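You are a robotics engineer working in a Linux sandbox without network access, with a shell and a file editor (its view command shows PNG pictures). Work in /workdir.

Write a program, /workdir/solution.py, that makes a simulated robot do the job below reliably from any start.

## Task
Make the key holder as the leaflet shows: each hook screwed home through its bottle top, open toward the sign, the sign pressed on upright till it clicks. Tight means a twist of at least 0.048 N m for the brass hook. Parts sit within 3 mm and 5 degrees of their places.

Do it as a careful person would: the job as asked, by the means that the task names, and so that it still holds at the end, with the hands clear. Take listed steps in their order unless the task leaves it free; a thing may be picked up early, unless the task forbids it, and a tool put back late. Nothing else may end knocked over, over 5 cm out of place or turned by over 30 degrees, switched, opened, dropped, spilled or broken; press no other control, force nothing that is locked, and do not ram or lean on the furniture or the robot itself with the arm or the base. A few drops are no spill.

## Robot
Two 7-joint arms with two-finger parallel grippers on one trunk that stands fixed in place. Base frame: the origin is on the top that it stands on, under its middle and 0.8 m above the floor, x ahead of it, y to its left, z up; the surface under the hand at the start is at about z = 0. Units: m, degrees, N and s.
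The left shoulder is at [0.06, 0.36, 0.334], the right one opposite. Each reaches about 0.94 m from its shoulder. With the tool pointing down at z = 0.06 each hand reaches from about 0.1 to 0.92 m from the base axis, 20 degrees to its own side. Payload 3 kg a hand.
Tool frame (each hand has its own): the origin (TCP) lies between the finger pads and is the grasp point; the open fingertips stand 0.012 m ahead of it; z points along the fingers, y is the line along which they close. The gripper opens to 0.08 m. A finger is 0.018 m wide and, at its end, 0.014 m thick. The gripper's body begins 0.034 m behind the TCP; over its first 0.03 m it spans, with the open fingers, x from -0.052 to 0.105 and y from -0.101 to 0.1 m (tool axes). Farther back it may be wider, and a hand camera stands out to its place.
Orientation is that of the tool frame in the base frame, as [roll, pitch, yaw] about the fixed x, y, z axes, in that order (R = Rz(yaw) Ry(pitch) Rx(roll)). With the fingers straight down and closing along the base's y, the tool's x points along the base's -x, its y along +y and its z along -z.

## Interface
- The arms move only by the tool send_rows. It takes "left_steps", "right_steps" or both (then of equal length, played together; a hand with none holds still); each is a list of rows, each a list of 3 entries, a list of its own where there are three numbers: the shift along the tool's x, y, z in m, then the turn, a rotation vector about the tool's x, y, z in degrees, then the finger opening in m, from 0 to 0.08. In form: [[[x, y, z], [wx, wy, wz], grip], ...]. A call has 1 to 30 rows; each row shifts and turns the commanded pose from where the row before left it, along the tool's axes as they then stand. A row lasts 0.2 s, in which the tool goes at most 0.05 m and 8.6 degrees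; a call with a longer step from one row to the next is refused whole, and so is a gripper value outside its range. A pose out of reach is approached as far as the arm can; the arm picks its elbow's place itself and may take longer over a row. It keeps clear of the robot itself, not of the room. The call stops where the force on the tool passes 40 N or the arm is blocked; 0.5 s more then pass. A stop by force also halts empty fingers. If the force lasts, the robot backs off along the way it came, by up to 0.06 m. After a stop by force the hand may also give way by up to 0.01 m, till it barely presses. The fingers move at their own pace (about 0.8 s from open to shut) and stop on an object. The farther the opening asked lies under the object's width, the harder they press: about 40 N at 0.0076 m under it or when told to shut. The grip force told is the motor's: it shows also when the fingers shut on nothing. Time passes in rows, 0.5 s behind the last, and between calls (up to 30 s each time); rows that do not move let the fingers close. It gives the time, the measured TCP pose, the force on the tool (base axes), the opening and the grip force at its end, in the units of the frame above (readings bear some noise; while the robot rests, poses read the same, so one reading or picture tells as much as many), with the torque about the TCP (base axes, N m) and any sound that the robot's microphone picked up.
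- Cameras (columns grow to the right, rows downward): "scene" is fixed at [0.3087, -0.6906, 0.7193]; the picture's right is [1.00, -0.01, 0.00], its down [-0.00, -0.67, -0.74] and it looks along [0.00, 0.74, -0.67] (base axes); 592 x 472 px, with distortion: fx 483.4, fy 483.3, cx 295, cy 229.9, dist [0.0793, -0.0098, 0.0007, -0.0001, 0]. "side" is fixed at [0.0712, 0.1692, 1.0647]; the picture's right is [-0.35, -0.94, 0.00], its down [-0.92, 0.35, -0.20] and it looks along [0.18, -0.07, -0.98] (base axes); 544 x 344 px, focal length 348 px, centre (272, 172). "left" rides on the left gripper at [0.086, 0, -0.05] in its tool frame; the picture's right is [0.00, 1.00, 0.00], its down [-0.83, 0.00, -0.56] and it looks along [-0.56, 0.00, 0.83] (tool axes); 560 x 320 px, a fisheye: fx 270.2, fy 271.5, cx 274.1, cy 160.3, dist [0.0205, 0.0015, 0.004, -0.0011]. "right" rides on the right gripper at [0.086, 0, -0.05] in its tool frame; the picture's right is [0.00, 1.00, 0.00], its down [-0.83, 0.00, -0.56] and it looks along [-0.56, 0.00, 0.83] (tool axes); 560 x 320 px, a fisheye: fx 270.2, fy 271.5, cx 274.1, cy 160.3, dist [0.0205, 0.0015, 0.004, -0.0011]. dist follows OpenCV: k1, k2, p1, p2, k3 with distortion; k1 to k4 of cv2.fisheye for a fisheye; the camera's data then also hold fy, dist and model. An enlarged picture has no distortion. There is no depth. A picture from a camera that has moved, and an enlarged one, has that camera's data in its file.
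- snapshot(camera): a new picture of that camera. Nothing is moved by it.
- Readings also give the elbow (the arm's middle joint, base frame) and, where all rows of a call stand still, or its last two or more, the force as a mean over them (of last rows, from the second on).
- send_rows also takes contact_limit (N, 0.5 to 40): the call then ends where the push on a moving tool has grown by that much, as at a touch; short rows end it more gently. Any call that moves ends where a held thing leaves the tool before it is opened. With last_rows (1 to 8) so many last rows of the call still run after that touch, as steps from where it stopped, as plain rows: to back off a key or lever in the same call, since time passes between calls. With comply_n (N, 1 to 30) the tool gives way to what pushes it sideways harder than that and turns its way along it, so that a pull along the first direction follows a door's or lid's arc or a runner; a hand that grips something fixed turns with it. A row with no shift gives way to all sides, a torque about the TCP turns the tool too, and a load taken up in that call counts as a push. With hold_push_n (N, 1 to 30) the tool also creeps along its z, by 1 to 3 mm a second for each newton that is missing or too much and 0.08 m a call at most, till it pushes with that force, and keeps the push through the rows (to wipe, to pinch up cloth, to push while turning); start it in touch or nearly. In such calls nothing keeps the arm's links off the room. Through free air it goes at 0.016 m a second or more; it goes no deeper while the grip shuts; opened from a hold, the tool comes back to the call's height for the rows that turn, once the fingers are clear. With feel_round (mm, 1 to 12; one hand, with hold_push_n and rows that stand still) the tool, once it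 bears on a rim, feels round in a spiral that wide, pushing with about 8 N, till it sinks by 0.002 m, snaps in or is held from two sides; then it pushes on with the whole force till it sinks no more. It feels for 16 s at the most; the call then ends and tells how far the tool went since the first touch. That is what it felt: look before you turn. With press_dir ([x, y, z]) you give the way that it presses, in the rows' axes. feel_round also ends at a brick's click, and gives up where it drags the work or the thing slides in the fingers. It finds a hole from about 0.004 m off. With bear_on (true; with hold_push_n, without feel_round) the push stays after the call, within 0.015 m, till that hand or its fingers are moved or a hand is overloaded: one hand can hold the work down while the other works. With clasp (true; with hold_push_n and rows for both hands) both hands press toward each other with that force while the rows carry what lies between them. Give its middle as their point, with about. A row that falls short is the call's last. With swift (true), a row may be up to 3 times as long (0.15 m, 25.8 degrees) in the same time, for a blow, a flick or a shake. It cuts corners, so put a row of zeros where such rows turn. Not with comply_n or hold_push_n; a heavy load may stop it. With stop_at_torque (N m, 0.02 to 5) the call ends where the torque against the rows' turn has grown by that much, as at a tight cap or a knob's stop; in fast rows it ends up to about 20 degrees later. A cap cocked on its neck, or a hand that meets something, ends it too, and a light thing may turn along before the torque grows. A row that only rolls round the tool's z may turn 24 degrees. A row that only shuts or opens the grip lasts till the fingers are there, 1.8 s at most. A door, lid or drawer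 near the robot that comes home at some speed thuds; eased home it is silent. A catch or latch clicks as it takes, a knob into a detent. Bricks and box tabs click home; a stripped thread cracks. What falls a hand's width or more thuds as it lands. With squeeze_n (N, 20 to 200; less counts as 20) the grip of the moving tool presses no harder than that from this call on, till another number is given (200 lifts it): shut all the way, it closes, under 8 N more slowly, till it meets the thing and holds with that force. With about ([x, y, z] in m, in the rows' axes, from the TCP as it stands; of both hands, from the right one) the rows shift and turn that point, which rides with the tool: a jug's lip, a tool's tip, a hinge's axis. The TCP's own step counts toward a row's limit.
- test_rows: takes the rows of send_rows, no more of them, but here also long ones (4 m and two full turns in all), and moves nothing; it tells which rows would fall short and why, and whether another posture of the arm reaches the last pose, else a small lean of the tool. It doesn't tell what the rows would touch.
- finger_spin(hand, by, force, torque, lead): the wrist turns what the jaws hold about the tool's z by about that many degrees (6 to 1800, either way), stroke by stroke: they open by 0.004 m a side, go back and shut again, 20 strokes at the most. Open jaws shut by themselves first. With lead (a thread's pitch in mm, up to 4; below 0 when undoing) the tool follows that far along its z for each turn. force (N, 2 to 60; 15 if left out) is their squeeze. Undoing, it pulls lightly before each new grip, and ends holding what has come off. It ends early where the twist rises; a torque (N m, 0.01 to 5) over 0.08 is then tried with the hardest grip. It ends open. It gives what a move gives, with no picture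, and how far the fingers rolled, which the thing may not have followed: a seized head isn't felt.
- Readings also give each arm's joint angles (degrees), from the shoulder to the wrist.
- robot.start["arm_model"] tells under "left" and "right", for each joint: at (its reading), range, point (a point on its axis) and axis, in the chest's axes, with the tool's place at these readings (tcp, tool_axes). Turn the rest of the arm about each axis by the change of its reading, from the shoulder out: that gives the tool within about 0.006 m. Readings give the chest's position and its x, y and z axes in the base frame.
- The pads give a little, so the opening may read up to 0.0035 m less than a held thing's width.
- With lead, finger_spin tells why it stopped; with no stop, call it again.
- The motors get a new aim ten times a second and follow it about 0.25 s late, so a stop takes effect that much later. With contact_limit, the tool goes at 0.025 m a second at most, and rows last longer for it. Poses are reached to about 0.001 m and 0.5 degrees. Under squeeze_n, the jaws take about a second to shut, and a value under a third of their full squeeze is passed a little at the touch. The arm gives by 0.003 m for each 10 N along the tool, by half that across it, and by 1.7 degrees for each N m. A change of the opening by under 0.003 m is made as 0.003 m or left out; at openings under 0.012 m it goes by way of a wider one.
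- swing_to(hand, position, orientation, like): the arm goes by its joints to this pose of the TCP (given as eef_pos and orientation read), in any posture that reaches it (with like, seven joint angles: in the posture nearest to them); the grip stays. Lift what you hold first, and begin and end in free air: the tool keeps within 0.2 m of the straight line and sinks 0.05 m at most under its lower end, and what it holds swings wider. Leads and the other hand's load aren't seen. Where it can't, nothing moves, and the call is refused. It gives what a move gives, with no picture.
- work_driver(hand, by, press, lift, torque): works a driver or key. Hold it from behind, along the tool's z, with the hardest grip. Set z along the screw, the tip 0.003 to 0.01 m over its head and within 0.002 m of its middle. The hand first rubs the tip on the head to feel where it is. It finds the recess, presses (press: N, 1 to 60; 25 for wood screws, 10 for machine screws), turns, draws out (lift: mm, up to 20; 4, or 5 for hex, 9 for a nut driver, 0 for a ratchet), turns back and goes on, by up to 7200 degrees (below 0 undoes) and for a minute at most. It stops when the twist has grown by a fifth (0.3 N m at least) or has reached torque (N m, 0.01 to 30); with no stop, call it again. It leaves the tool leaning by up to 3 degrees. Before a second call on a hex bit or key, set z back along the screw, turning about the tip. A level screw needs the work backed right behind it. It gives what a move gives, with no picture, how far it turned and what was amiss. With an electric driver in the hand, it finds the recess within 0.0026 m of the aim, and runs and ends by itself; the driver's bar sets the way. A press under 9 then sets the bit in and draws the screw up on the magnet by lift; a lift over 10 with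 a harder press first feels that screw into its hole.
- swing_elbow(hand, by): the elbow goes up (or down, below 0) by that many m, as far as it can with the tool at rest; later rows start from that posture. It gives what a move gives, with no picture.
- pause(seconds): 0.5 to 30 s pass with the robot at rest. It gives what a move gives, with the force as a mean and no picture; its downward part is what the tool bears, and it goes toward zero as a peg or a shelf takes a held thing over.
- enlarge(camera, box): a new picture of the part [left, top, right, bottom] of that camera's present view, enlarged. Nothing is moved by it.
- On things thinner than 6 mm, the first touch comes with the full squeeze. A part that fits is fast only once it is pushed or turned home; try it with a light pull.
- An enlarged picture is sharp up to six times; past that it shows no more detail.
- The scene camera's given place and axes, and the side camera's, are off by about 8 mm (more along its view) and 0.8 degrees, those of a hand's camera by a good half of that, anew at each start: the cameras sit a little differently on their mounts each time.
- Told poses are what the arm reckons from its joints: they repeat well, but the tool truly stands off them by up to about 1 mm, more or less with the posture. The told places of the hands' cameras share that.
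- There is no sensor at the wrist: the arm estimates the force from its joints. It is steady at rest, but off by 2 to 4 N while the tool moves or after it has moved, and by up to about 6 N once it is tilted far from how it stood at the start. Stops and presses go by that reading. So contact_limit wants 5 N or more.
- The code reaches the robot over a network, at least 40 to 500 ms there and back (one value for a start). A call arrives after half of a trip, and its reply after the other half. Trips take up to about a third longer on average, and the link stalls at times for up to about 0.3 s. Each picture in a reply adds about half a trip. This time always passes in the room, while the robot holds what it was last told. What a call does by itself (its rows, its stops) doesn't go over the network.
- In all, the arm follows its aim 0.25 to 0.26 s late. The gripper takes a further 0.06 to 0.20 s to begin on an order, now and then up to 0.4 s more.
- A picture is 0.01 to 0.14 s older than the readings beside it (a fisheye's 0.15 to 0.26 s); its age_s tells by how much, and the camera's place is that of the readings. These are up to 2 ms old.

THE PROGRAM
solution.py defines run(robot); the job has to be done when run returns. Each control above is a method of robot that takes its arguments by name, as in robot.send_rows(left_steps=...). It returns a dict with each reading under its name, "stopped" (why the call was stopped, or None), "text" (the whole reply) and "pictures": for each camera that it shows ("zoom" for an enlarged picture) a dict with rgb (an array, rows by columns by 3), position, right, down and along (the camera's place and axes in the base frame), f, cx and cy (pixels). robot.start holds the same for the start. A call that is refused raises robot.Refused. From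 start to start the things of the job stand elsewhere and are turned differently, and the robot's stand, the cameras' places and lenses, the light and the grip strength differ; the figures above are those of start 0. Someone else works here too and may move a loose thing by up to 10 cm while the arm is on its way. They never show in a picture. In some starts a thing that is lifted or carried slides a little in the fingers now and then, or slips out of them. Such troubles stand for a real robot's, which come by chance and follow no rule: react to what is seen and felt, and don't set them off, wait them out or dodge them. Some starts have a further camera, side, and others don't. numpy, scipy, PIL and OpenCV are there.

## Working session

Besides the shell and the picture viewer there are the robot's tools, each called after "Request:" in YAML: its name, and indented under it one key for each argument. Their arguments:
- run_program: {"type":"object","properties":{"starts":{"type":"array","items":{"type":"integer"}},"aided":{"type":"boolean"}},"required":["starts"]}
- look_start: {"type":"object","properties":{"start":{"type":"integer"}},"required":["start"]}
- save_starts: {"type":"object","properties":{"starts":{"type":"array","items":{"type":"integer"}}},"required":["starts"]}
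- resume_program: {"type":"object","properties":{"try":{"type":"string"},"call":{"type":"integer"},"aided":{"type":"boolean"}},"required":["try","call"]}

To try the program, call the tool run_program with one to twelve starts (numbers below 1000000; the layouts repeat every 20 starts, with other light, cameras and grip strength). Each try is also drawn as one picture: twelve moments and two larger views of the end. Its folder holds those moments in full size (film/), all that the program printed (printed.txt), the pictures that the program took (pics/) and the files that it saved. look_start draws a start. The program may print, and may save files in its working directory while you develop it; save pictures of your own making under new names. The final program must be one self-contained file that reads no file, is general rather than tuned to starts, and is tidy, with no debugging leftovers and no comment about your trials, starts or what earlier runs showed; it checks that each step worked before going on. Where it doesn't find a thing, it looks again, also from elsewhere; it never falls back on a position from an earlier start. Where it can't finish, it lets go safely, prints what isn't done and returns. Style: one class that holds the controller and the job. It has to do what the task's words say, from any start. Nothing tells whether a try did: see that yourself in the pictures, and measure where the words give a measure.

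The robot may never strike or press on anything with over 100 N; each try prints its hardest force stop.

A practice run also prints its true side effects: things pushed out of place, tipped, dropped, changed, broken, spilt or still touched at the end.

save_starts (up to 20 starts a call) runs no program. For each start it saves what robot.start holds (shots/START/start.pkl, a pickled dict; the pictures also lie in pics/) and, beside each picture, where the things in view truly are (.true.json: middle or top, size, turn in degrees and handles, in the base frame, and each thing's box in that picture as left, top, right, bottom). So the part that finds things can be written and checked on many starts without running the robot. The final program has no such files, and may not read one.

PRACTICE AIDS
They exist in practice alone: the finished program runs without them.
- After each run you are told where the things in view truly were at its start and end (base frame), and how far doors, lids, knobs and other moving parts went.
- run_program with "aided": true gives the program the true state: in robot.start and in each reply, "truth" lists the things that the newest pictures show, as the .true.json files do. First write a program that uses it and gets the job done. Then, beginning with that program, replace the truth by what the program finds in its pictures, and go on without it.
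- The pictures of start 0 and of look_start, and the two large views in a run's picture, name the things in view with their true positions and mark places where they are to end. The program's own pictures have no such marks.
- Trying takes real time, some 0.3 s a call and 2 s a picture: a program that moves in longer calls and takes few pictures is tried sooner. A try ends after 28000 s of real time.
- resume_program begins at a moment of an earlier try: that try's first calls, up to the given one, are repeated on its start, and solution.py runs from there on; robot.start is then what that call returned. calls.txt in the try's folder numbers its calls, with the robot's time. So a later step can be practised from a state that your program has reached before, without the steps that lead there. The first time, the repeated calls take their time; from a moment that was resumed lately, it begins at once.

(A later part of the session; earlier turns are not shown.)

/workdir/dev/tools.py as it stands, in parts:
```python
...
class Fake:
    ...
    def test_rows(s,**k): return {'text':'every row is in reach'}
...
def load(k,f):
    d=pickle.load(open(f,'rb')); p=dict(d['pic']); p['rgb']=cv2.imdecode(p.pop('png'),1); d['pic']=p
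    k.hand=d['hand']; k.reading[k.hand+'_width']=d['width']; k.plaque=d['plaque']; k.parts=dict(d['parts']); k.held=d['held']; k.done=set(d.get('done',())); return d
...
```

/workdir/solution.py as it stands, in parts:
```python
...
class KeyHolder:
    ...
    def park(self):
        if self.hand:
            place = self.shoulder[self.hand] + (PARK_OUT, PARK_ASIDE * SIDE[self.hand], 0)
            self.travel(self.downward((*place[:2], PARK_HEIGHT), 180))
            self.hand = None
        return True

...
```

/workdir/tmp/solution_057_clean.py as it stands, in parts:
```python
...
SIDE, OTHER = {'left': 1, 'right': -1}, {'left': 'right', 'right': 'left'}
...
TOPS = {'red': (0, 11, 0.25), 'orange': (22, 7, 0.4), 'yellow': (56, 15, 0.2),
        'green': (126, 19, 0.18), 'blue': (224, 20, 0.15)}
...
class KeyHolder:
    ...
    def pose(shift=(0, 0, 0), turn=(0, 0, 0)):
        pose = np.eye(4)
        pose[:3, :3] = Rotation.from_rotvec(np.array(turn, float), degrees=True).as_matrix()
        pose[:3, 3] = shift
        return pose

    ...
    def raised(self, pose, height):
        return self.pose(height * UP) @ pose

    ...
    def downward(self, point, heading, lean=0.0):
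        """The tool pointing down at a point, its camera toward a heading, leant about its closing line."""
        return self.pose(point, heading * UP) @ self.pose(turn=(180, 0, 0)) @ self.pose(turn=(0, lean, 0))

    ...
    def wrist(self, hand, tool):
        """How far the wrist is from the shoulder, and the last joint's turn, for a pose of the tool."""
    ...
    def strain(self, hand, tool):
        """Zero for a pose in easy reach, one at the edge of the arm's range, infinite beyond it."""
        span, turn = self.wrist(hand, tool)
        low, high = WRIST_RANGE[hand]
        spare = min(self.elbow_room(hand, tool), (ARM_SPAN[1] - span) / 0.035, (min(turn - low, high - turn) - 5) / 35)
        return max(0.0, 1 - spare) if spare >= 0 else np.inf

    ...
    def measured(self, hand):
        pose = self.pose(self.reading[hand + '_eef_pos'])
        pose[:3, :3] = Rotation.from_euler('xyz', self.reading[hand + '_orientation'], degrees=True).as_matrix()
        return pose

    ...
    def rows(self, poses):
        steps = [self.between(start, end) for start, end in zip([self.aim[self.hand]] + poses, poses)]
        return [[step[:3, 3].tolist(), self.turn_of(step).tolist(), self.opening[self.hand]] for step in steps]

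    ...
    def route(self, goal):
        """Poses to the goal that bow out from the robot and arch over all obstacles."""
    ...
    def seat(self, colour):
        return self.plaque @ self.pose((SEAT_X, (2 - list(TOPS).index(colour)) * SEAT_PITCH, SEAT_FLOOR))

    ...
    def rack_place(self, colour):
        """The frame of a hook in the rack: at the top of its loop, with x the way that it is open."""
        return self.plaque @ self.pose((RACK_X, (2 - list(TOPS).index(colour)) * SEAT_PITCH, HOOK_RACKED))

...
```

View /workdir/runs/057_start168/film.png

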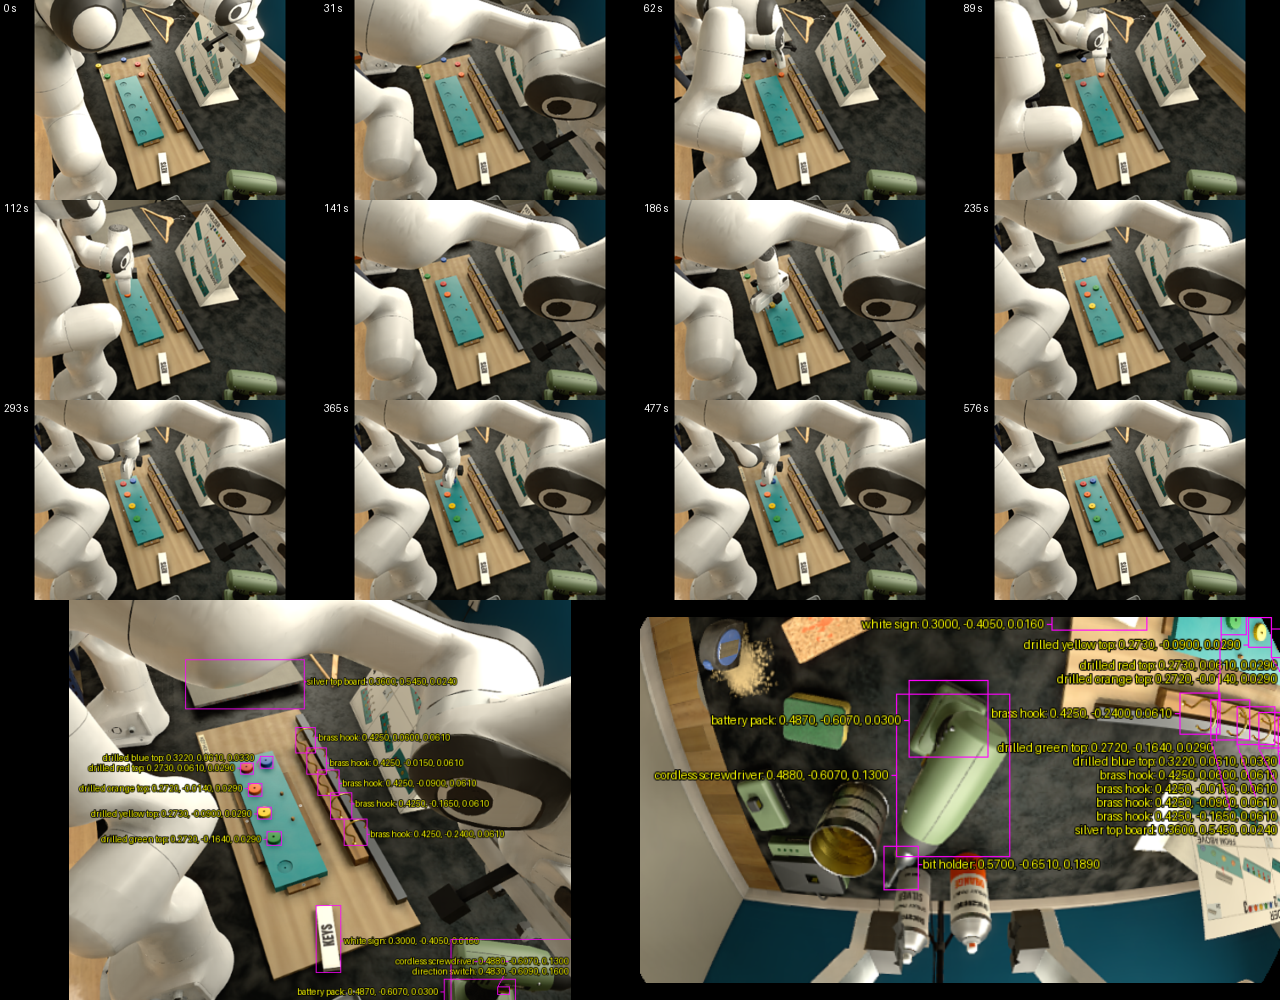

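```bash
cd /workdir; cat dev/tools.py; ls dev; cat dev/ed.py; cat tmp/s_aim.py; ls runs/057_start168/pics | sed -n 1,140p | tr '\n' ' '; ls runs/057_start168/film
```

```text
"""offline helpers: build, fake robot, drawing"""
import sys,glob,pickle,json,importlib.util,numpy as np,cv2,os
def build(dev=None,out='solution.py'):
    t=''.join(open(f).read() for f in sorted(glob.glob('/workdir/src/[a-z]_*.py')))
    if dev is not None: t+='\n\n'+dev+'\n'+open('/workdir/dev/wrap.py').read()
    open('/workdir/'+out,'w').write(t)
def module():
    build(out='tmp/main.py'); s=importlib.util.spec_from_file_location('main','/workdir/tmp/main.py'); m=importlib.util.module_from_spec(s); s.loader.exec_module(m); return m
class Fake:
    class Refused(Exception): pass
    def __init__(s,n=0): s.start=pickle.load(open(f'/workdir/shots/{n}/start.pkl','rb'))
    def test_rows(s,**k): return {'text':'every row is in reach'}
def draw(k,pic,pose,segs,im=None,col=(255,0,255),up=1):
    if im is None: im=cv2.resize(pic['rgb'][:,:,::-1],None,fx=up,fy=up,interpolation=cv2.INTER_CUBIC)
    for a,b in segs:
        P=k.project(pic,k.carry(pose,np.linspace(a,b,max(2,int(np.linalg.norm(b-a)/0.002)))[:-1]))
        for p in (P+0.5)*up-0.5: cv2.circle(im,tuple(int(v) for v in np.round(p*16)),16,col,-1,cv2.LINE_AA,4)
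    return im
def mont(ims,cols,w,out='/workdir/tmp/a.png',labels=None,flip=True):
    ims=[cv2.resize(i[::-1,::-1] if flip else i,(w,int(i.shape[0]*w/i.shape[1])),interpolation=cv2.INTER_AREA) for i in ims]
    H=max(i.shape[0] for i in ims); R=(len(ims)+cols-1)//cols; M=np.zeros((R*H,cols*w,3),np.uint8)
    for n,i in enumerate(ims):
        if labels: cv2.putText(i,labels[n],(3,14),0,0.45,(0,0,0),3); cv2.putText(i,labels[n],(3,14),0,0.45,(255,255,255),1)
        M[n//cols*H:n//cols*H+i.shape[0],n%cols*w:n%cols*w+w]=i
    cv2.imwrite(out,M)
def load(k,f):
    d=pickle.load(open(f,'rb')); p=dict(d['pic']); p['rgb']=cv2.imdecode(p.pop('png'),1); d['pic']=p
    k.hand=d['hand']; k.reading[k.hand+'_width']=d['width']; k.plaque=d['plaque']; k.parts=dict(d['parts']); k.held=d['held']; k.done=set(d.get('done',())); return d
def show(files,cols=4,w=420):
    m=module(); k=m.KeyHolder(Fake()); ims=[];lab=[]
    for f in files:
        d=load(k,f); p=d['pic']; r=d.get('res'); im=p['rgb'][:,:,::-1].copy()
        if r is not None:
            if d['kind']=='top': im=draw(k,p,r,k.top_outline(p,r,d['args'][4] if len(d['args'])>4 else False))
            if d['kind']=='sign': im=draw(k,p,r,k.sign_outline())
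            if d['kind']=='hook': im=draw(k,p,r,k.hook_outline(p,r))
            if d['kind']=='trace': im=draw(k,p,r,k.closed(np.vstack([m.WIRE,m.HOOK_TIP]))[:-1])
            if d['kind']=='seat': im=draw(k,p,r,np.vstack([k.closed(k.ring(0.016,0.004)),k.closed(k.ring(0.0019,0,16))]))
        ims.append(im); lab.append(f.split('/')[-2][4:]+' '+f.split('/')[-1][:-4])
    mont(ims,cols,w,labels=lab)
if __name__=='__main__':
    dev=sys.argv[1] if len(sys.argv)>1 else None
    if len(sys.argv)>2:
        import base64,zlib
        dev='STATE=%r\n'%base64.b64encode(zlib.compress(open('/workdir/runs/%s/s%04d.pkl'%(sys.argv[2],int(sys.argv[3])),'rb').read())).decode()+dev
    build(dev)
base.py
cal.py
ed.py
ex1.py
ex10.py
ex11.py
ex12.py
ex13.py
ex2.py
ex3.py
ex4.py
ex5.py
ex6.py
ex7.py
ex8.py
ex9.py
lg.sh
sh.py
tools.py
wrap.py
def sub(f,a,b):
    f='/workdir/src/'+f if '/' not in f else f
    s=open(f).read(); assert s.count(a)>=1,(f,a); open(f,'w').write(s.replace(a,b))
def part(f,a,b,new):
    """replace from marker a up to (not including) marker b"""
    f='/workdir/src/'+f if '/' not in f else f
    s=open(f).read(); i=s.index(a); j=s.index(b,i+1) if b else len(s); open(f,'w').write(s[:i]+new+s[j:])
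VERBOSE=0; HOOKS=list(TOPS)
def SCRIPT(k):
    real=k.top_hole
    for colour,off in OFFS.items():
        name=colour+' hook'; k.log('== aim',colour,off); left=[np.r_[off,0]*MM]
        def wrong(p,c): return real(p,c)+(left.pop() if left else 0)
        def go():
            turn=k.come_to_hook(name,False); grip=k.hook_grip(k.parts[name],turn); k.take_hook(name,grip); k.move(k.raised(grip,0.04),0.005)
            k.top_hole=wrong; k.start_hook(colour); k.set_opening(0.04); k.move(k.raised(k.aim[k.hand],0.035),0.02); return True
        k.log('== ->',k.tried(go))
    k.tried(k.park)
000_left.json 000_left.png 000_right.json 000_right.png 000_scene.json 000_scene.png 000_side.json 000_side.png 007_left.json 007_left.png 010_left.json 010_left.png 012_left.json 012_left.png 015_left.json 015_left.png 017_left.json 017_left.png 021_right.json 021_right.png 024_right.json 024_right.png 026_right.json 026_right.png 029_right.json 029_right.png 031_right.json 031_right.png 035_right.json 035_right.png 036_zoom.json 036_zoom.png 047_zoom.json 047_zoom.png 056_right.json 056_right.png 057_zoom.json 057_zoom.png 061_right.json 061_right.png 062_zoom.json 062_zoom.png 067_right.json 067_right.png 068_zoom.json 068_zoom.png 080_zoom.json 080_zoom.png 089_right.json 089_right.png 090_zoom.json 090_zoom.png 096_right.json 096_right.png 097_zoom.json 097_zoom.png 105_right.json 105_right.png 106_zoom.json 106_zoom.png 128_left.json 128_left.png 129_zoom.json 129_zoom.png 147_left.json 147_left.png 148_zoom.json 148_zoom.png 159_zoom.json 159_zoom.png 167_left.json 167_left.png 168_zoom.json 168_zoom.png 173_right.json 173_right.png 174_zoom.json 174_zoom.png 185_zoom.json 185_zoom.png 197_left.json 197_left.png 198_zoom.json 198_zoom.png 209_zoom.json 209_zoom.png 216_left.json 216_left.png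 217_zoom.json 217_zoom.png 221_left.json 221_left.png 222_zoom.json 222_zoom.png 260_left.json 260_left.png 261_zoom.json 261_zoom.png 297_left.json 297_left.png 298_zoom.json 298_zoom.png 336_left.json 336_left.png 337_zoom.json 337_zoom.png 374_left.json 374_left.png 375_zoom.json 375_zoom.png 412_left.json 412_left.png 413_zoom.json 413_zoom.png 449_left.json 449_left.png 450_zoom.json 450_zoom.png 487_left.json 487_left.png 488_zoom.json 488_zoom.png 525_left.json 525_left.png 526_zoom.json 526_zoom.png 562_left.json 562_left.png 563_zoom.json 563_zoom.png 600_left.json 600_left.png 601_zoom.json 601_zoom.png 638_left.json 638_left.png 639_zoom.json 639_zoom.png 00_0s.png
01_31s.png
02_62s.png
03_89s.png
04_112s.png
05_141s.png
06_186s.png
07_235s.png
08_293s.png
09_365s.png
10_477s.png
11_576s.png
```

```bash
cd /workdir; cat dev/wrap.py; cat tmp/m.sh; sed -n 60,112p runs/057_start168/calls.txt | tr '\n' ';'; bash tmp/m.sh runs/057_start168/pics 4 400 105_right 128_left 147_left 159_zoom 167_left 173_right 185_zoom 197_left 209_zoom 216_left 221_left 260_left
```

```text
# ---------------- dev wrapper (not part of the final file) ----------------
import pickle, time, traceback
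_Base = KeyHolder
np.set_printoptions(suppress=True)
class Dev(_Base):
    n = 0; refused = []
    truth = {}; told = 0
    def log(s, *a):
        t = ' '.join(['[%.0f]' % s.reading['clock']] + [str(x) for x in a])
        for x, y in (("{'stop_at_torque': 0.3}", 'T'), ("{'contact_limit': 8}", 'C'), ('array', ''), ('np.float64', ''), ('stopped in row', 'STOP')): t = t.replace(x, y)
        open('log.txt', 'a').write(t.split(' hand): the force on the tool changed')[0].split(' hand): the torque grew')[0] + '\n')
        if ('TROUBLE' in t or 'MOVED' in t) and Dev.told < 6: Dev.told += 1; print(t[:160], flush=True)
    def keep(s, kind, picture, **kw):
        Dev.n += 1
        pic = {k: v for k, v in picture.items() if k != 'rgb'}
        pic['png'] = cv2.imencode('.png', picture['rgb'])[1]
        pickle.dump(dict(kind=kind, pic=pic, hand=s.hand, width=s.width(), plaque=s.plaque, parts=dict(s.parts), held=s.held,
                         done=set(s.done), err=s.mount_error[s.hand], truth=s.reading.get('truth'), **kw), open('d%03d_%s.pkl' % (Dev.n, kind), 'wb'))
        return Dev.n
    def true(s, name, near=None):
        key = {'sign': 'white sign'}.get(name, 'drilled %s top' % name if name in TOPS else 'hook' if 'hook' in name else name)
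        c = [t for t in s.reading.get('truth') or [] if key in t['name'] and 'centre' in t]
        if near is not None: c.sort(key=lambda t: np.linalg.norm(np.array(t['centre'][:2]) - near[:2]))
        return c[0] if c else None
    def cmp(s, name, pose):
        if pose is None: return 'NONE truth %s' % ((s.true(name) or {}).get('centre'),)
        c = s.carry(pose, (0, 0, 0.006 if name in TOPS else 0.007)); t = s.true(name)
        out = '%s tilt %.1f' % (np.round(c * 1e3, 1), s.tilt_of(pose)) + (' yaw %.1f' % s.heading_of(pose) if name == 'sign' else '')
        if t: out += ' err %s ttilt %s' % (np.round((c - t['centre']) * 1e3, 1), t['tilt']) + (' tyaw %s' % t['yaw'] if name == 'sign' else '')
        return out
    def photo(s, points=None):
        a = s.measured(s.hand); p = super().photo(points); d = np.linalg.norm((p['tool'] - a)[:3, 3])
        if d > 0.0005: s.log('  drift at photo %.1f mm' % (d * 1e3))
        return p
    def fit(s, *a, **k):
        r = super().fit(*a, **k); s.share = r[1]; return r
    def fit_top(s, picture, colour, *a, **k):
        s.share = -1; r = super().fit_top(picture, colour, *a, **k); n = s.keep('top', picture, colour=colour, args=a, kw=k, res=r)
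        s.log(' #%d top' % n, colour, 'held' if s.held else '', s.cmp(colour, r), 'share %.2f' % s.share,
              ('slid %s' % np.round(s.between(a[0], r)[:3, 3] * 1e3, 1)) if s.held and r is not None else ''); return r
    def fit_seat(s, picture, colour):
        r = super().fit_seat(picture, colour); s.keep('seat', picture, colour=colour, res=r)
        s.log('  seat', None if r is None else np.round((r - s.seat(colour))[:3, 3] * 1e3, 1), 'share %.2f' % s.share); return r
    def fit_sign(s, picture, *a):
        s.share = -1; r = super().fit_sign(picture, *a); n = s.keep('sign', picture, args=a, res=r)
        s.log(' #%d sign' % n, 'held' if s.held else '', s.cmp('sign', r), 'share %.2f' % s.share); return r
    def fit_pegs(s, picture):
        r = super().fit_pegs(picture); n = s.keep('pegs', picture, res=r)
        s.log(' #%d pegs' % n, None if r is None else (np.round((r - s.sign_place())[:3, 3] * 1e3, 1), round(s.heading_of(r), 2))); return r
    def notice(s, picture, names):
        b = dict(s.parts); s.keep('wide', picture); r = super().notice(picture, names)
        ch = [n for n in s.parts if n not in b or s.parts[n] is not b[n]]
        for n in ch: s.log('  noticed', n, s.cmp(n, s.parts[n]))
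        return r
    def calibrate(s, o):
        super().calibrate(o); e = s.mount_error[s.hand]; t = s.true('plaque')
        s.log('cal', s.hand, np.round(e[:3, 3] * 1e3, 1), np.round(s.turn_of(e), 2), 'plaque', np.round(s.plaque[:3, 3] * 1e3, 1), round(s.heading_of(s.plaque), 2))
    def first_in_reach(s, options):
        s.refused = []; r = super().first_in_reach(options)
        if s.refused or r is None: s.log('  refused %d of %d' % (len(s.refused), len(options)), s.refused[:2], 'FAILED' if r is None else '')
        return r
    def reaches(s, poses, **kw):
        ok = super().reaches(poses, **kw)
        if not ok: s.refused.append('%s %s t%.0f %s' % (s.hand[0], np.round(poses[-1][:3, 3], 3), s.tilt_of(poses[-1]), np.round(s.wrist(s.hand, poses[-1]), 2)))
        return ok
    def send(s, rows, **o):
        goal = s.aim[s.hand]
        for a, b, _ in rows: goal = goal @ s.pose(a, b)
        try: return super().send(rows, **o)
        finally:
            r = s.reading; m = s.measured(s.hand); h = s.hand
            ex = [l for l in r['text'].split('\n') if not l.startswith(('left_', 'right_', 'chest', 'clock', 'left joints', 'right joints'))]
            if VERBOSE or r['stopped'] or 'out of reach' in r['text'] or 'heard' in r['text'] or 'contact_limit' in o or 'stop_at_torque' in o:
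                s.log('   ', h[0], len(rows), o or '', 'at', np.round(m[:3, 3] * 1e3, 1), 'off', np.round((m - goal)[:3, 3] * 1e3, 1), 'F', r[h + '_wrist_force'], 'w', r[h + '_width'], 'Tz', r[h + '_torque'][2], 'hd %.1f' % s.heading_of(m), ' '.join(ex)[:200])
            s.reading.pop('heard', None); s.watch()
    def attempt(s, step, *a, **k):
        s.dump(); s.log('==', step.__name__, *a, 'call', Counted.calls); r = super().attempt(step, *a, **k); s.log('== ->', r); return r
    seen = {}
    def watch(s):
        for t in s.reading.get('truth') or []:
            if 'centre' in t and ('drilled' in t['name'] or 'sign' in t['name']):
                n = t['name'].split()[1]; c = np.array(t['centre']); b = Dev.seen.get(n); Dev.seen[n] = c
                if s.held and s.held[0] == n: Dev.seen[n] = None
                elif b is not None and np.linalg.norm(c - b) > 0.004: s.log('  MOVED', n, b, c, t['tilt'])
    def dump(s):
        st = {k: v for k, v in s.__dict__.items() if k not in ('robot', 'survey')}; st['calls'] = Counted.calls
        st['reading'] = {k: v for k, v in s.reading.items() if k not in ('pictures', 'arm_model')}
        st['lens'] = {h: {**l, 'rgb': np.zeros_like(l['rgb'])} for h, l in s.lens.items()}
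        pickle.dump(st, open('s%04d.pkl' % Counted.calls, 'wb'))
    def put_down(s): s.log(' put down'); return super().put_down()
    def slide_free(s, n): s.log(' slide free', n); return super().slide_free(n)
    def search(s, n): s.log(' search', n); return super().search(n)
    def pick_up(s, n, *a):
        super().pick_up(n, *a)
        s.log(' picked', n, s.hand, 'tilt %.0f lean %.0f' % (s.tilt_of(s.aim[s.hand]), s.tilt_of(s.held[1])), 'heading %.0f' % s.heading_of(s.aim[s.hand]), 'w', s.width())
    def note(s, t):
        s.log('TROUBLE', repr(t))
        if not isinstance(t, RuntimeError): s.log(traceback.format_exc())
    def fit_hook(s, picture, guess, moves, slack, sunk=False):
        s.share = -1; r = super().fit_hook(picture, guess, moves, slack, sunk); n = s.keep('hook', picture, args=(guess, moves, slack, sunk), res=r)
        t = s.true('x hook', guess[:3, 3]); d = None if r is None else s.between(guess, r)
        s.log(' #%d hook' % n, 'held' if s.held else '', None if r is None else (np.round(d[:3, 3] * 1e3, 1), np.round(s.turn_of(d), 1), 'tip', np.round(s.carry(r, HOOK_TIP) * 1e3, 1), 'yaw %.1f' % s.heading_of(r)), 'share %.2f' % s.share, t and (t['centre'], t['yaw'], t['tilt'])); return r
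    def trace_hook(s, name, pictures, poses, spread):
        r, score = super().trace_hook(name, pictures, poses, spread)
        ns = [s.keep('trace', p, name=name, res=r, score=score, guess=poses[0]) for p in pictures]
        c = s.carry(r, (0, 0, -0.047)); T = sorted([t for t in s.reading.get('truth') or [] if 'hook' in t['name'] and 'centre' in t], key=lambda t: np.linalg.norm(t['centre'] - c))
        s.log(' #%s trace' % ns, np.round(c * 1e3, 1), 'tilt %.0f' % np.degrees(np.arccos(r[2, 2])), 'score %.2f' % score, T and (T[0]['centre'], T[0]['tilt']),
              '' if len(poses) > 1 else ('moved', np.round(s.between(poses[0], r)[:3, 3] * 1e3), np.round(s.turn_of(s.between(poses[0], r)))))
        return r, score
    def take_hook(s, name, grip):
        super().take_hook(name, grip); h = s.held[1]
        s.log(' took', name, s.hand, 'tool tilt %.0f hd %.0f' % (s.tilt_of(grip), s.heading_of(grip)), 'tcp in hook', np.round(np.linalg.inv(h)[:3, 3] * 1e3), 'rel %.0f' % s.tilt_of(h), 'w', s.width())
    def measure_held_hook(s, also):
        b = s.held[1]; p = super().measure_held_hook(also)
        s.log('  in hand: was', np.round(s.carry(b, HOOK_TIP) * 1e3, 1), 'now', np.round(s.carry(s.held[1], HOOK_TIP) * 1e3, 1), 'loop', np.round(s.held[1][:3, 3] * 1e3, 1)); return p
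    def gauge_hook(s, levels):
        b = s.held[1]; super().gauge_hook(levels); s.log('  MISS gauged', np.round(s.carry(b, HOOK_TIP)[2] * 1e3, 1), '->', np.round(s.carry(s.held[1], HOOK_TIP)[2] * 1e3, 1))
    def rack_hole(s, p, c):
        r = super().rack_hole(p, c); s.log('  rack hole', np.round((r - s.rack_place(c)[:3, 3])[:2] * 1e3, 1)); return r
    def set_opening(s, o, **kw):
        super().set_opening(o, **kw)
        if o == 0 and kw.get('squeeze_n') == 40:
            s.log('   shut w', s.width())
            if s.width() < 0.0025 and s.measured(s.hand)[2, 3] < 0.07 and globals().get('SHOW'): s.keep('shut', s.photo(s.carry(s.measured(s.hand), s.ring(0.035, 0.01, 8))))
    def tried(s, step, *a):
        if step.__name__ in ('put_away', 'let_down'): s.log(' --', step.__name__)
        return super().tried(step, *a)
    def grasps(s, name, pose, *a, **k):
        if globals().get('FORCE_SLIDE') and s.tilt_of(pose) > 8: return []
        W = super().grasps(name, pose, *a, **k)
        if globals().get('FORCE_FINE') and s.tilt_of(pose) > 8 and name in TOPS and not k.get('fine'): return []
        return W
    def fix_hook(s, c):
        return super().fix_hook(c) if c.split()[0] in HOOKS else True

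class Counted:
    calls = 0
    def __init__(s, robot): s.r = robot; s.start = robot.start; s.Refused = robot.Refused
    def __getattr__(s, n):
        def f(**k):
            Counted.calls += 1
            return getattr(s.r, n)(**k)
        return f

def run(robot):
    robot = Counted(robot)
    if 'STATE' in globals():
        import base64, zlib
        k = Dev.__new__(Dev); st = pickle.loads(zlib.decompress(base64.b64decode(STATE))); Counted.calls = st.pop('calls'); k.__dict__.update(st); k.robot = robot
        k.__dict__.setdefault('held_aside', None); k.__dict__.setdefault('cramped', False); k.__dict__.setdefault('refusals', []); k.__dict__.setdefault('blocked_grasps', []); k.reading.update(robot.start); k.survey = lambda: True
    else:
        k = Dev(robot)
    if 'SCRIPT' in globals(): return SCRIPT(k)
    k.run()
#!/bin/bash
# usage: m.sh dir cols width names...
D=$1; C=$2; W=$3; shift 3
python3 - "$D" "$C" "$W" "$@" <<'P'
import sys,cv2,numpy as np,glob
D,C,W=sys.argv[1],int(sys.argv[2]),int(sys.argv[3]); ims=[]
for n in sys.argv[4:]:
  for f in sorted(glob.glob(f'{D}/{n}.png')):
    i=cv2.imread(f)
    if 'scene' not in f and 'film' not in f and '_side' not in f and 'dbg' not in f: i=i[::-1,::-1].copy()
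    if W: i=cv2.resize(i,(W,int(i.shape[0]*W/i.shape[1])),interpolation=cv2.INTER_AREA)
    cv2.putText(i,f.split('/')[-1][:-4] if '*' not in D else f.split('/')[1][4:],(4,16),0,0.55,(255,0,255),2); ims.append(i)
H=max(i.shape[0] for i in ims); Wd=max(i.shape[1] for i in ims); R=(len(ims)+C-1)//C
M=np.zeros((R*H,C*Wd,3),np.uint8)
for k,i in enumerate(ims): M[k//C*H:k//C*H+i.shape[0],k%C*Wd:k%C*Wd+i.shape[1]]=i
cv2.imwrite('/workdir/tmp/a.png',M)
P
60 98.4 s send_rows;61 99.6 s send_rows;62 100.5 s send_rows;63 100.9 s test_rows;64 103.3 s send_rows;65 103.4 s enlarge;66 104.9 s send_rows;67 105.9 s send_rows;68 108.3 s send_rows;69 109.0 s send_rows;70 110.5 s send_rows;71 111.9 s send_rows;72 112.0 s snapshot;73 112.5 s enlarge;74 113.9 s test_rows;75 114.1 s test_rows;76 114.2 s test_rows;77 114.3 s test_rows;78 116.7 s send_rows;79 116.8 s snapshot;80 117.2 s enlarge;81 118.5 s test_rows;82 118.6 s test_rows;83 118.8 s test_rows;84 118.9 s test_rows;85 119.0 s test_rows;86 122.1 s send_rows;87 122.2 s snapshot;88 122.6 s enlarge;89 124.1 s test_rows;90 124.2 s test_rows;91 124.3 s test_rows;92 124.4 s test_rows;93 124.5 s test_rows;94 125.8 s send_rows;95 127.2 s send_rows;96 128.2 s send_rows;97 129.9 s send_rows;98 130.3 s test_rows;99 133.2 s send_rows;100 134.4 s test_rows;101 134.6 s test_rows;102 134.7 s test_rows;103 134.9 s test_rows;104 140.9 s send_rows;105 141.1 s test_rows;106 145.1 s send_rows;107 145.1 s snapshot;108 145.6 s enlarge;109 146.9 s test_rows;110 147.8 s send_rows;111 149.2 s send_rows;112 150.2 s send_rows;
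```

View /workdir/tmp/a.png

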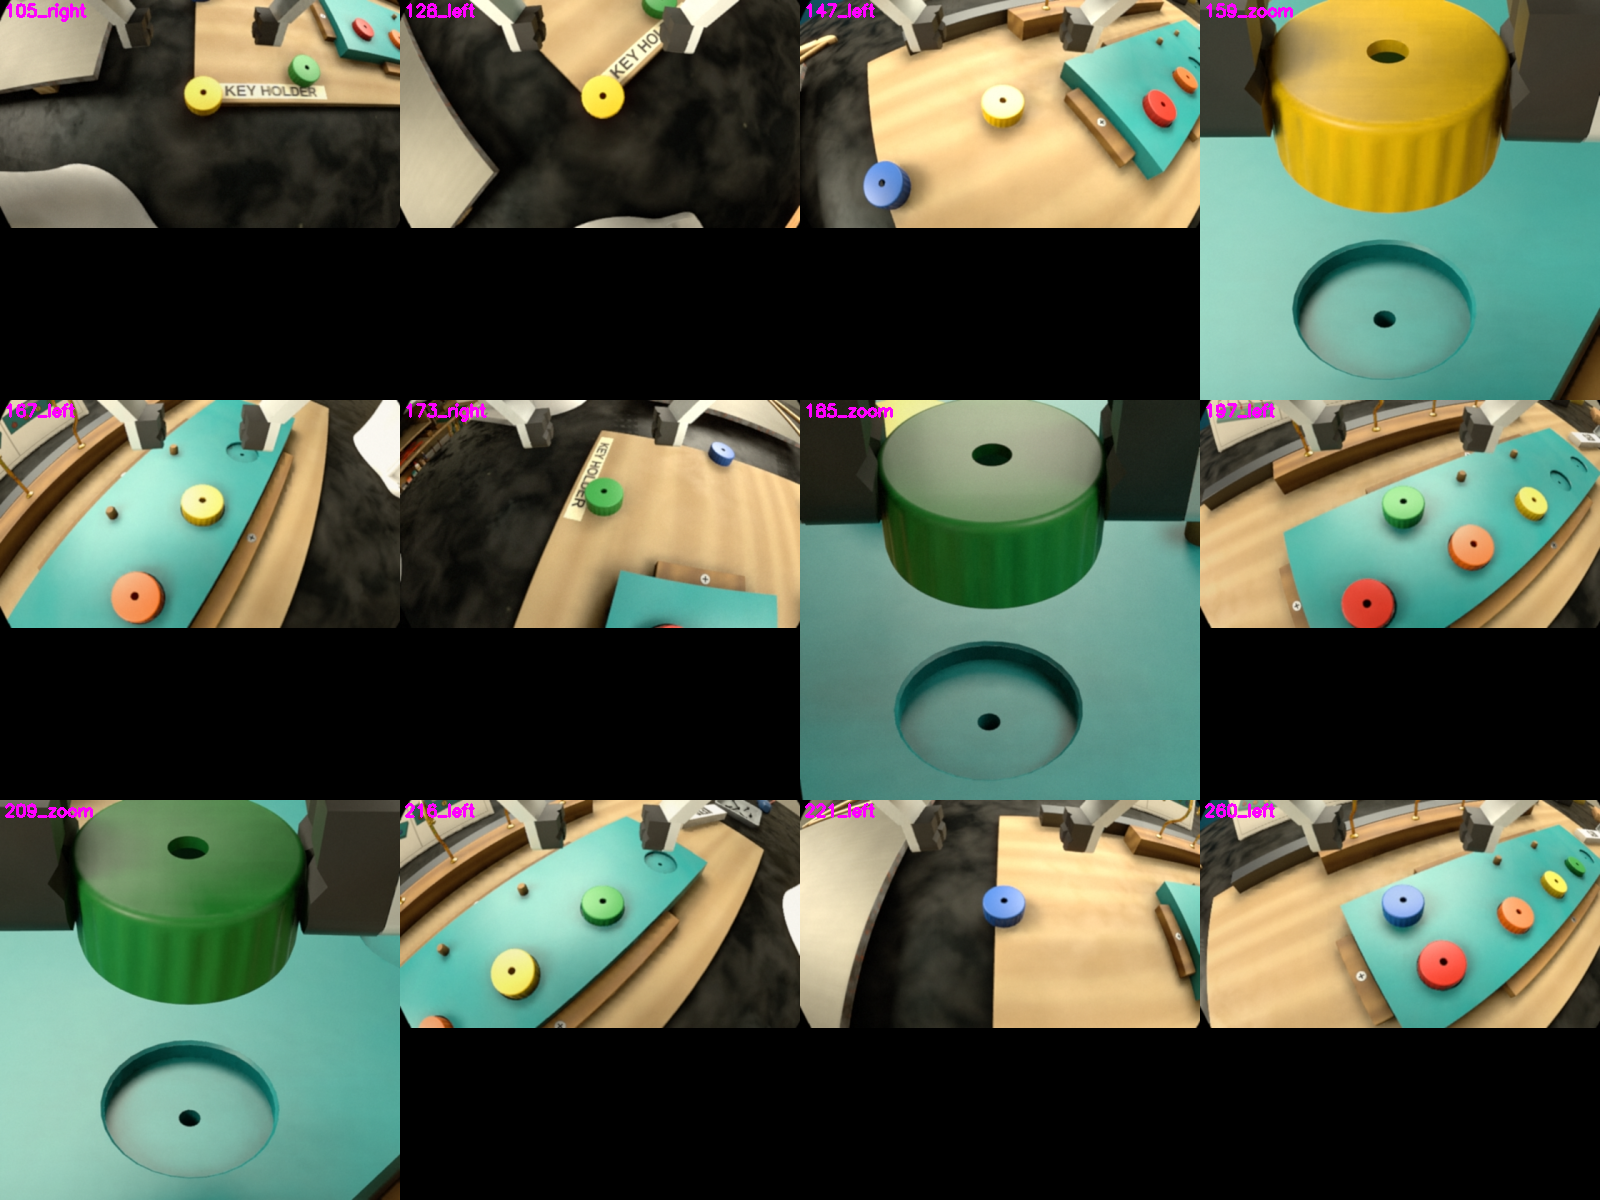

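```bash
cd /workdir; cat > tmp/s_168.py <<'E'
VERBOSE=1; HOOKS=list(TOPS)
def SCRIPT(k):
    r=k.robot.start
    for h in SIDE: print(h, r[h+'_joint angles'], r[h+'_elbow'], r[h+'_eef_pos'], r[h+'_orientation'], r[h+'_width'])
    print(r['arm_model']['left']['range'])
    k.hand='left'; k.opening['left']=0.0
    k.plaque=k.pose((0.295,-0.09,0)); k.parts={c+' hook':k.rack_place(c) for c in TOPS}
    for c in list(TOPS)[:4]: k.parts[c]=k.seat(c)
    for hd in range(0,360,45):
        g=k.downward((0.273,-0.24,0.045),hd)
        if k.strain('left',g)==np.inf: print(hd,'inf'); continue
        poses=k.route(k.raised(g,0.055))+[g]
        poses = poses[::-1][::len(poses) // 28 + 1][::-1]
        print(hd,round(k.strain('left',g),2),np.round(k.wrist('left',g),3),len(poses),k.robot.test_rows(left_steps=k.rows(poses))['text'][:420])
E
python3 dev/tools.py "$(cat tmp/s_168.py)"
```

```text
(no output)
```

Request:
resume_program:
  try: "057_start168"
  call: 197

```text
start 168: the program crashed; ended at 277 s after 0 calls; force stops 0; side effects: keys top blue is still touched; picture: runs/058_start168/film.png
truly, at the start (base frame, m): drilled red top middle [0.386, 0.192, 0.015], turned 47.0 degrees; drilled orange top middle [0.379, 0.107, 0.015], turned -7.0 degrees; drilled yellow top middle [0.189, 0.252, 0.015], turned 41.0 degrees; drilled green top middle [0.215, 0.158, 0.015], turned 168.0 degrees; drilled blue top middle [0.326, 0.254, 0.015], turned -11.0 degrees; brass hook middle [0.425, 0.06, 0.061], turned -90.0 degrees; brass hook middle [0.425, -0.015, 0.061], turned -90.0 degrees; brass hook middle [0.425, -0.09, 0.061], turned -90.0 degrees; brass hook middle [0.425, -0.165, 0.061], turned -90.0 degrees; brass hook middle [0.425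, -0.24, 0.061], turned -90.0 degrees; white sign middle [0.3, -0.405, 0.016], turned 76.0 degrees; key holder leaflet middle [0.688, 0.014, 0.133], turned -98.0 degrees; wooden hanger middle [0.668, 0.549, 0.006], turned -88.0 degrees; orange spray button middle [0.77, -0.57, 0.19], slid to -0.0 (shut 0.0, open 0.003); cordless screwdriver middle [0.488, -0.607, 0.13], turned -28.0 degrees; direction switch middle [0.483, -0.609, 0.16], slid to 0.0 (shut 0.0, open 0.008)
truly, at the end (base frame, m): drilled red top middle [0.273, 0.061, 0.029], turned 47.0 degrees; drilled orange top middle [0.272, -0.014, 0.029], turned 8.0 degrees; drilled yellow top middle [0.273, -0.09, 0.029], turned 20.0 degrees; drilled green top middle [0.272, -0.164, 0.029], turned 89.0 degrees; drilled blue top middle [0.327, 0.254, 0.044], turned -11.0 degrees; brass hook middle [0.425, 0.06, 0.061], turned -90.0 degrees; brass hook middle [0.425, -0.015, 0.061], turned -90.0 degrees; brass hook middle [0.425, -0.09, 0.061], turned -90.0 degrees; brass hook middle [0.425, -0.165, 0.061], turned -90.0 degrees; brass hook middle [0.425, -0.24, 0.061], turned -90.0 degrees; white sign middle [0.3, -0.405, 0.016], turned 76.0 degrees; direction switch middle [0.483, -0.609, 0.16], slid to 0.0 (shut 0.0, open 0.008); cordless screwdriver middle [0.488, -0.607, 0.13], turned -28.0 degrees; bit holder middle [0.57, -0.651, 0.189], turned to 0.0 degrees (shut 0.0, open 360.0); silver top board middle [0.36, 0.545, 0.024], turned -88.0 degrees; teal plaque middle [0.295, -0.09, 0.022], turned -90.0 degrees
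truly, parts that move: orange spray button slides from 0 (shut) to 3 (open) mm: -0 at the start, -0 to -0 on the way, -0 at the end; direction switch slides from 0 (shut) to 8 (open) mm: 0 at the start, 0 to 0 on the way, 0 at the end; screwdriver trigger slides from 0 (shut) to 8 (open) mm: -0 at the start, -0 to -0 on the way, -0 at the end; bit holder turns from 0 (shut) to 360 (open) degrees: 0 at the start, 0 to 0 on the way, 0 at the end
Traceback (most recent call last):
  File "solution.py", line 1963, in run
    k = Dev(robot)
  File "solution.py", line 103, in __init__
    self.lens = {hand: robot.start['pictures'][hand] for hand in SIDE}
                       ~~~~~~~~~~~~~~~~~~~~~~~^^^^^^
KeyError: 'left'
```

```bash
cd /workdir; python3 - <<'E'
s=open('tmp/s_168.py').read()
s=s.replace("    r=k.robot.start\n","    r=k.robot.start; k.aim={h:k.measured(h) for h in SIDE}; k.held=None\n").replace("    print(r['arm_model']['left']['range'])\n","")
open('tmp/s_168.py','w').write(s)
import pickle
print(pickle.load(open('shots/0/start.pkl','rb'))['arm_model']['left'])
E
python3 dev/tools.py "$(cat tmp/s_168.py)" 053_start154 174
```

```text
{'at': [-9.89, -7.85, 1.3, 138.82, 0.19, 48.93, -8.77], 'range': [[-164.0, 164.0], [-99.0, 99.0], [-164.0, 164.0], [6.0, 174.0], [-164.0, 164.0], [-33.0, 179.0], [-209.0, 119.0]], 'point': [[0.06, 0.36, 0.0], [0.06, 0.36, 0.0], [0.0175, 0.3526, 0.3131], [0.0983, 0.3648, 0.3243], [0.4384, 0.4168, 0.1349], [0.4384, 0.4168, 0.1349], [0.5255, 0.4303, 0.028]], 'axis': [[0.0, 0.0, -1.0], [-0.1718, 0.9851, 0.0], [0.1346, 0.0235, -0.9906], [-0.1496, 0.9887, 0.0031], [-0.7463, -0.115, 0.6556], [-0.1518, 0.9884, 0.0005], [-0.0017, -0.0008, 1.0]], 'slides': [False, False, False, False, False, False, False], 'tcp': [0.5257, 0.4304, -0.072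], 'tool_axes': [[-1.0, 0.0007, -0.0017], [0.0007, 1.0, 0.0008], [0.0017, 0.0008, -1.0]]}
```

Request:
resume_program:
  try: "057_start168"
  call: 197

```text
start 168: the program ran to its end; ended at 278 s after 7 calls; force stops 0; side effects: keys top blue is still touched; picture: runs/059_start168/film.png
truly, at the start (base frame, m): drilled red top middle [0.386, 0.192, 0.015], turned 47.0 degrees; drilled orange top middle [0.379, 0.107, 0.015], turned -7.0 degrees; drilled yellow top middle [0.189, 0.252, 0.015], turned 41.0 degrees; drilled green top middle [0.215, 0.158, 0.015], turned 168.0 degrees; drilled blue top middle [0.326, 0.254, 0.015], turned -11.0 degrees; brass hook middle [0.425, 0.06, 0.061], turned -90.0 degrees; brass hook middle [0.425, -0.015, 0.061], turned -90.0 degrees; brass hook middle [0.425, -0.09, 0.061], turned -90.0 degrees; brass hook middle [0.425, -0.165, 0.061], turned -90.0 degrees; brass hook middle [0.425, -0.24, 0.061], turned -90.0 degrees; white sign middle [0.3, -0.405, 0.016], turned 76.0 degrees; key holder leaflet middle [0.688, 0.014, 0.133], turned -98.0 degrees; wooden hanger middle [0.668, 0.549, 0.006], turned -88.0 degrees; orange spray button middle [0.77, -0.57, 0.19], slid to -0.0 (shut 0.0, open 0.003); cordless screwdriver middle [0.488, -0.607, 0.13], turned -28.0 degrees; direction switch middle [0.483, -0.609, 0.16], slid to 0.0 (shut 0.0, open 0.008)
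truly, at the end (base frame, m): drilled red top middle [0.273, 0.061, 0.029], turned 47.0 degrees; drilled orange top middle [0.272, -0.014, 0.029], turned 8.0 degrees; drilled yellow top middle [0.273, -0.09, 0.029], turned 20.0 degrees; drilled green top middle [0.272, -0.164, 0.029], turned 89.0 degrees; drilled blue top middle [0.326, 0.255, 0.044], turned -11.0 degrees; brass hook middle [0.425, 0.06, 0.061], turned -90.0 degrees; brass hook middle [0.425, -0.015, 0.061], turned -90.0 degrees; brass hook middle [0.425, -0.09, 0.061], turned -90.0 degrees; brass hook middle [0.425, -0.165, 0.061], turned -90.0 degrees; brass hook middle [0.425, -0.24, 0.061], turned -90.0 degrees; white sign middle [0.3, -0.405, 0.016], turned 76.0 degrees; direction switch middle [0.483, -0.609, 0.16], slid to 0.0 (shut 0.0, open 0.008); cordless screwdriver middle [0.488, -0.607, 0.13], turned -28.0 degrees; bit holder middle [0.57, -0.651, 0.189], turned to 0.0 degrees (shut 0.0, open 360.0); silver top board middle [0.36, 0.545, 0.024], turned -88.0 degrees; teal plaque middle [0.295, -0.09, 0.022], turned -90.0 degrees
truly, parts that move: orange spray button slides from 0 (shut) to 3 (open) mm: -0 at the start, -0 to -0 on the way, -0 at the end; direction switch slides from 0 (shut) to 8 (open) mm: 0 at the start, 0 to 0 on the way, 0 at the end; bit holder turns from 0 (shut) to 360 (open) degrees: 0 at the start, 0 to 0 on the way, 0 at the end
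left [-66.4, -26.6, 110.8, 165.9, 80.7, 24.9, -33.3] [0.0639, 0.175, 0.6031] [0.3266, 0.2543, 0.0537] [179.6, -0.1, -180.0] 0.0288
right [-44.9, -20.0, 10.8, 132.7, 4.1, 67.3, -36.7] [0.048, -0.326, 0.659] [0.4327, -0.6012, 0.3771] [179.8, -0.2, -179.6] 0.0386
0 0.0 [ 0.555 70.472] 24 left hand would fall short: row 23 (row 23: the arm would meet the other arm; short by 0.011 m and 4.0 degrees; another posture of the arm reaches the last pose)
45 0.0 [  0.555 115.472] 18 left hand would fall short: row 17 (row 17: the arm would meet the other arm; short by 0.01 m and 3.0 degrees; another posture of the arm reaches the last pose)
90 0.0 [  0.555 160.472] 16 left hand would fall short: row 15 (row 15: the arm would meet the other arm; short by 0.012 m and 2.0 degrees; another posture of the arm reaches the last pose)
135 0.0 [  0.555 205.472] 16 left hand would fall short: row 15 (row 15: the arm would meet the other arm; short by 0.012 m and 1.0 degrees; another posture of the arm reaches the last pose)
180 0.0 [  0.555 250.472] 16 left hand would fall short: row 15 (row 15: the arm would meet the other arm; short by 0.012 m and 0.0 degrees; another posture of the arm reaches the last pose)
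225 inf
270 0.87 [  0.555 -19.528] 18 every row is in reach
315 0.0 [ 0.555 25.472] 15 every row is in reach
```

```bash
cd /workdir; cat > tmp/s_168.py <<'E'
VERBOSE=1; HOOKS=list(TOPS)
def SCRIPT(k):
    r=k.robot.start; k.aim={h:k.measured(h) for h in SIDE}; k.held=None
    def show(t,r):
        k.reading.update(r); print(t, r['clock'], r['left_joint angles'], r['left_elbow'], r['left_eef_pos'], r['left_orientation'], r['left_width'], r.get('stopped'))
        print('   ', [l for l in r['text'].split('\n') if not l.startswith(('left_','right_','chest','clock'))])
    k.hand='left'; k.opening['left']=0.0
    k.plaque=k.pose((0.295,-0.09,0)); k.parts={c+' hook':k.rack_place(c) for c in TOPS}
    for c in list(TOPS)[:4]: k.parts[c]=k.seat(c)
    k.park(); k.hand='left'; show('parked',k.reading)
    for n in range(3):
        try: show('elbow',k.robot.swing_elbow(hand='left',by=0.2))
        except k.robot.Refused as e: print('refused',e)
    try: show('swing',k.robot.swing_to(hand='left',position=k.reading['left_eef_pos'],orientation=k.reading['left_orientation'],like=[-33,-10,0,125,0,60,-33]))
    except k.robot.Refused as e: print('refused',e)
    k.aim['left']=k.measured('left')
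    for hd in range(0,360,45):
        g=k.downward((0.273,-0.24,0.045),hd)
        if k.strain('left',g)==np.inf: print(hd,'inf'); continue
        poses=k.route(k.raised(g,0.055))+[g]
        poses = poses[::-1][::len(poses) // 28 + 1][::-1]
        print(hd,round(k.strain('left',g),2),np.round(k.wrist('left',g),3),len(poses),k.robot.test_rows(left_steps=k.rows(poses))['text'][:420])
E
python3 dev/tools.py "$(cat tmp/s_168.py)" 053_start154 174; grep -l "swing_elbow\|swing_to" runs/*/solution.py dev/*.py | head
```

```text
(no output)
```

Request:
resume_program:
  try: "057_start168"
  call: 197

```text
start 168: the program ran to its end; ended at 287 s after 12 calls; force stops 0; side effects: keys top blue is still touched; picture: runs/060_start168/film.png
truly, at the start (base frame, m): drilled red top middle [0.386, 0.192, 0.015], turned 47.0 degrees; drilled orange top middle [0.379, 0.107, 0.015], turned -7.0 degrees; drilled yellow top middle [0.189, 0.252, 0.015], turned 41.0 degrees; drilled green top middle [0.215, 0.158, 0.015], turned 168.0 degrees; drilled blue top middle [0.326, 0.254, 0.015], turned -11.0 degrees; brass hook middle [0.425, 0.06, 0.061], turned -90.0 degrees; brass hook middle [0.425, -0.015, 0.061], turned -90.0 degrees; brass hook middle [0.425, -0.09, 0.061], turned -90.0 degrees; brass hook middle [0.425, -0.165, 0.061], turned -90.0 degrees; brass hook middle [0.425, -0.24, 0.061], turned -90.0 degrees; white sign middle [0.3, -0.405, 0.016], turned 76.0 degrees; key holder leaflet middle [0.688, 0.014, 0.133], turned -98.0 degrees; wooden hanger middle [0.668, 0.549, 0.006], turned -88.0 degrees; orange spray button middle [0.77, -0.57, 0.19], slid to -0.0 (shut 0.0, open 0.003); cordless screwdriver middle [0.488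, -0.607, 0.13], turned -28.0 degrees; direction switch middle [0.483, -0.609, 0.16], slid to 0.0 (shut 0.0, open 0.008)
truly, at the end (base frame, m): drilled red top middle [0.273, 0.061, 0.029], turned 47.0 degrees; drilled orange top middle [0.272, -0.014, 0.029], turned 8.0 degrees; drilled yellow top middle [0.273, -0.09, 0.029], turned 20.0 degrees; drilled green top middle [0.272, -0.164, 0.029], turned 89.0 degrees; drilled blue top middle [0.429, 0.601, 0.37], turned -11.0 degrees; brass hook middle [0.425, 0.06, 0.061], turned -90.0 degrees; brass hook middle [0.425, -0.015, 0.061], turned -90.0 degrees; brass hook middle [0.425, -0.09, 0.061], turned -90.0 degrees; brass hook middle [0.425, -0.165, 0.061], turned -90.0 degrees; brass hook middle [0.425, -0.24, 0.061], turned -90.0 degrees; white sign middle [0.3, -0.405, 0.016], turned 76.0 degrees; direction switch middle [0.483, -0.609, 0.16], slid to 0.0 (shut 0.0, open 0.008); cordless screwdriver middle [0.488, -0.607, 0.13], turned -28.0 degrees; bit holder middle [0.57, -0.651, 0.189], turned to 0.0 degrees (shut 0.0, open 360.0); battery pack middle [0.487, -0.607, 0.03], turned -28.0 degrees; silver top board middle [0.36, 0.545, 0.024], turned -88.0 degrees
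truly, parts that move: orange spray button slides from 0 (shut) to 3 (open) mm: -0 at the start, -0 to -0 on the way, -0 at the end; direction switch slides from 0 (shut) to 8 (open) mm: 0 at the start, 0 to 0 on the way, 0 at the end; bit holder turns from 0 (shut) to 360 (open) degrees: 0 at the start, 0 to 0 on the way, 0 at the end
parked 280.8 [-86.0, -30.5, 45.7, 132.3, 22.6, 71.6, -52.3] [0.111, 0.245, 0.6359] [0.4285, 0.6016, 0.3788] [-179.9, 0.0, 179.9] 0.0288 None
    ["left joints allow a turn about the tool's z of: [170.0, -200.0]"]
elbow 282.0 [-69.7, -24.5, 32.4, 132.9, 13.9, 68.8, -45.0] [0.0782, 0.2811, 0.6499] [0.4286, 0.6013, 0.3787] [-179.9, 0.0, 179.8] 0.0288 None
    ['left hand out of reach, approached as far as the arm can: row 1']
elbow 283.1 [-56.8, -22.0, 21.1, 133.0, 8.5, 67.9, -40.4] [0.0589, 0.3039, 0.656] [0.4288, 0.6012, 0.3795] [-179.9, 0.0, 179.8] 0.0288 None
    ['left hand out of reach, approached as far as the arm can: row 1']
elbow 284.0 [-56.8, -22.0, 21.2, 133.0, 8.5, 67.9, -40.4] [0.0589, 0.3039, 0.656] [0.4288, 0.6012, 0.3796] [-179.9, 0.0, 179.9] 0.0288 None
    ['left hand out of reach, approached as far as the arm can: row 1']
swing 285.4 [-33.7, -20.5, 0.4, 133.2, 0.2, 67.3, -33.5] [0.0318, 0.3407, 0.6592] [0.4285, 0.6011, 0.3798] [-179.9, 0.0, 179.9] 0.0288 None
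    []
0 0.0 [ 0.555 70.472] 25 every row is in reach
45 0.0 [  0.555 115.472] 25 every row is in reach
90 0.0 [  0.555 160.472] 25 every row is in reach
135 0.0 [  0.555 205.472] 25 every row is in reach
180 0.0 [  0.555 250.472] 25 every row is in reach
225 inf
270 0.87 [  0.555 -19.528] 18 every row is in reach
315 0.0 [ 0.555 25.472] 15 every row is in reach
```

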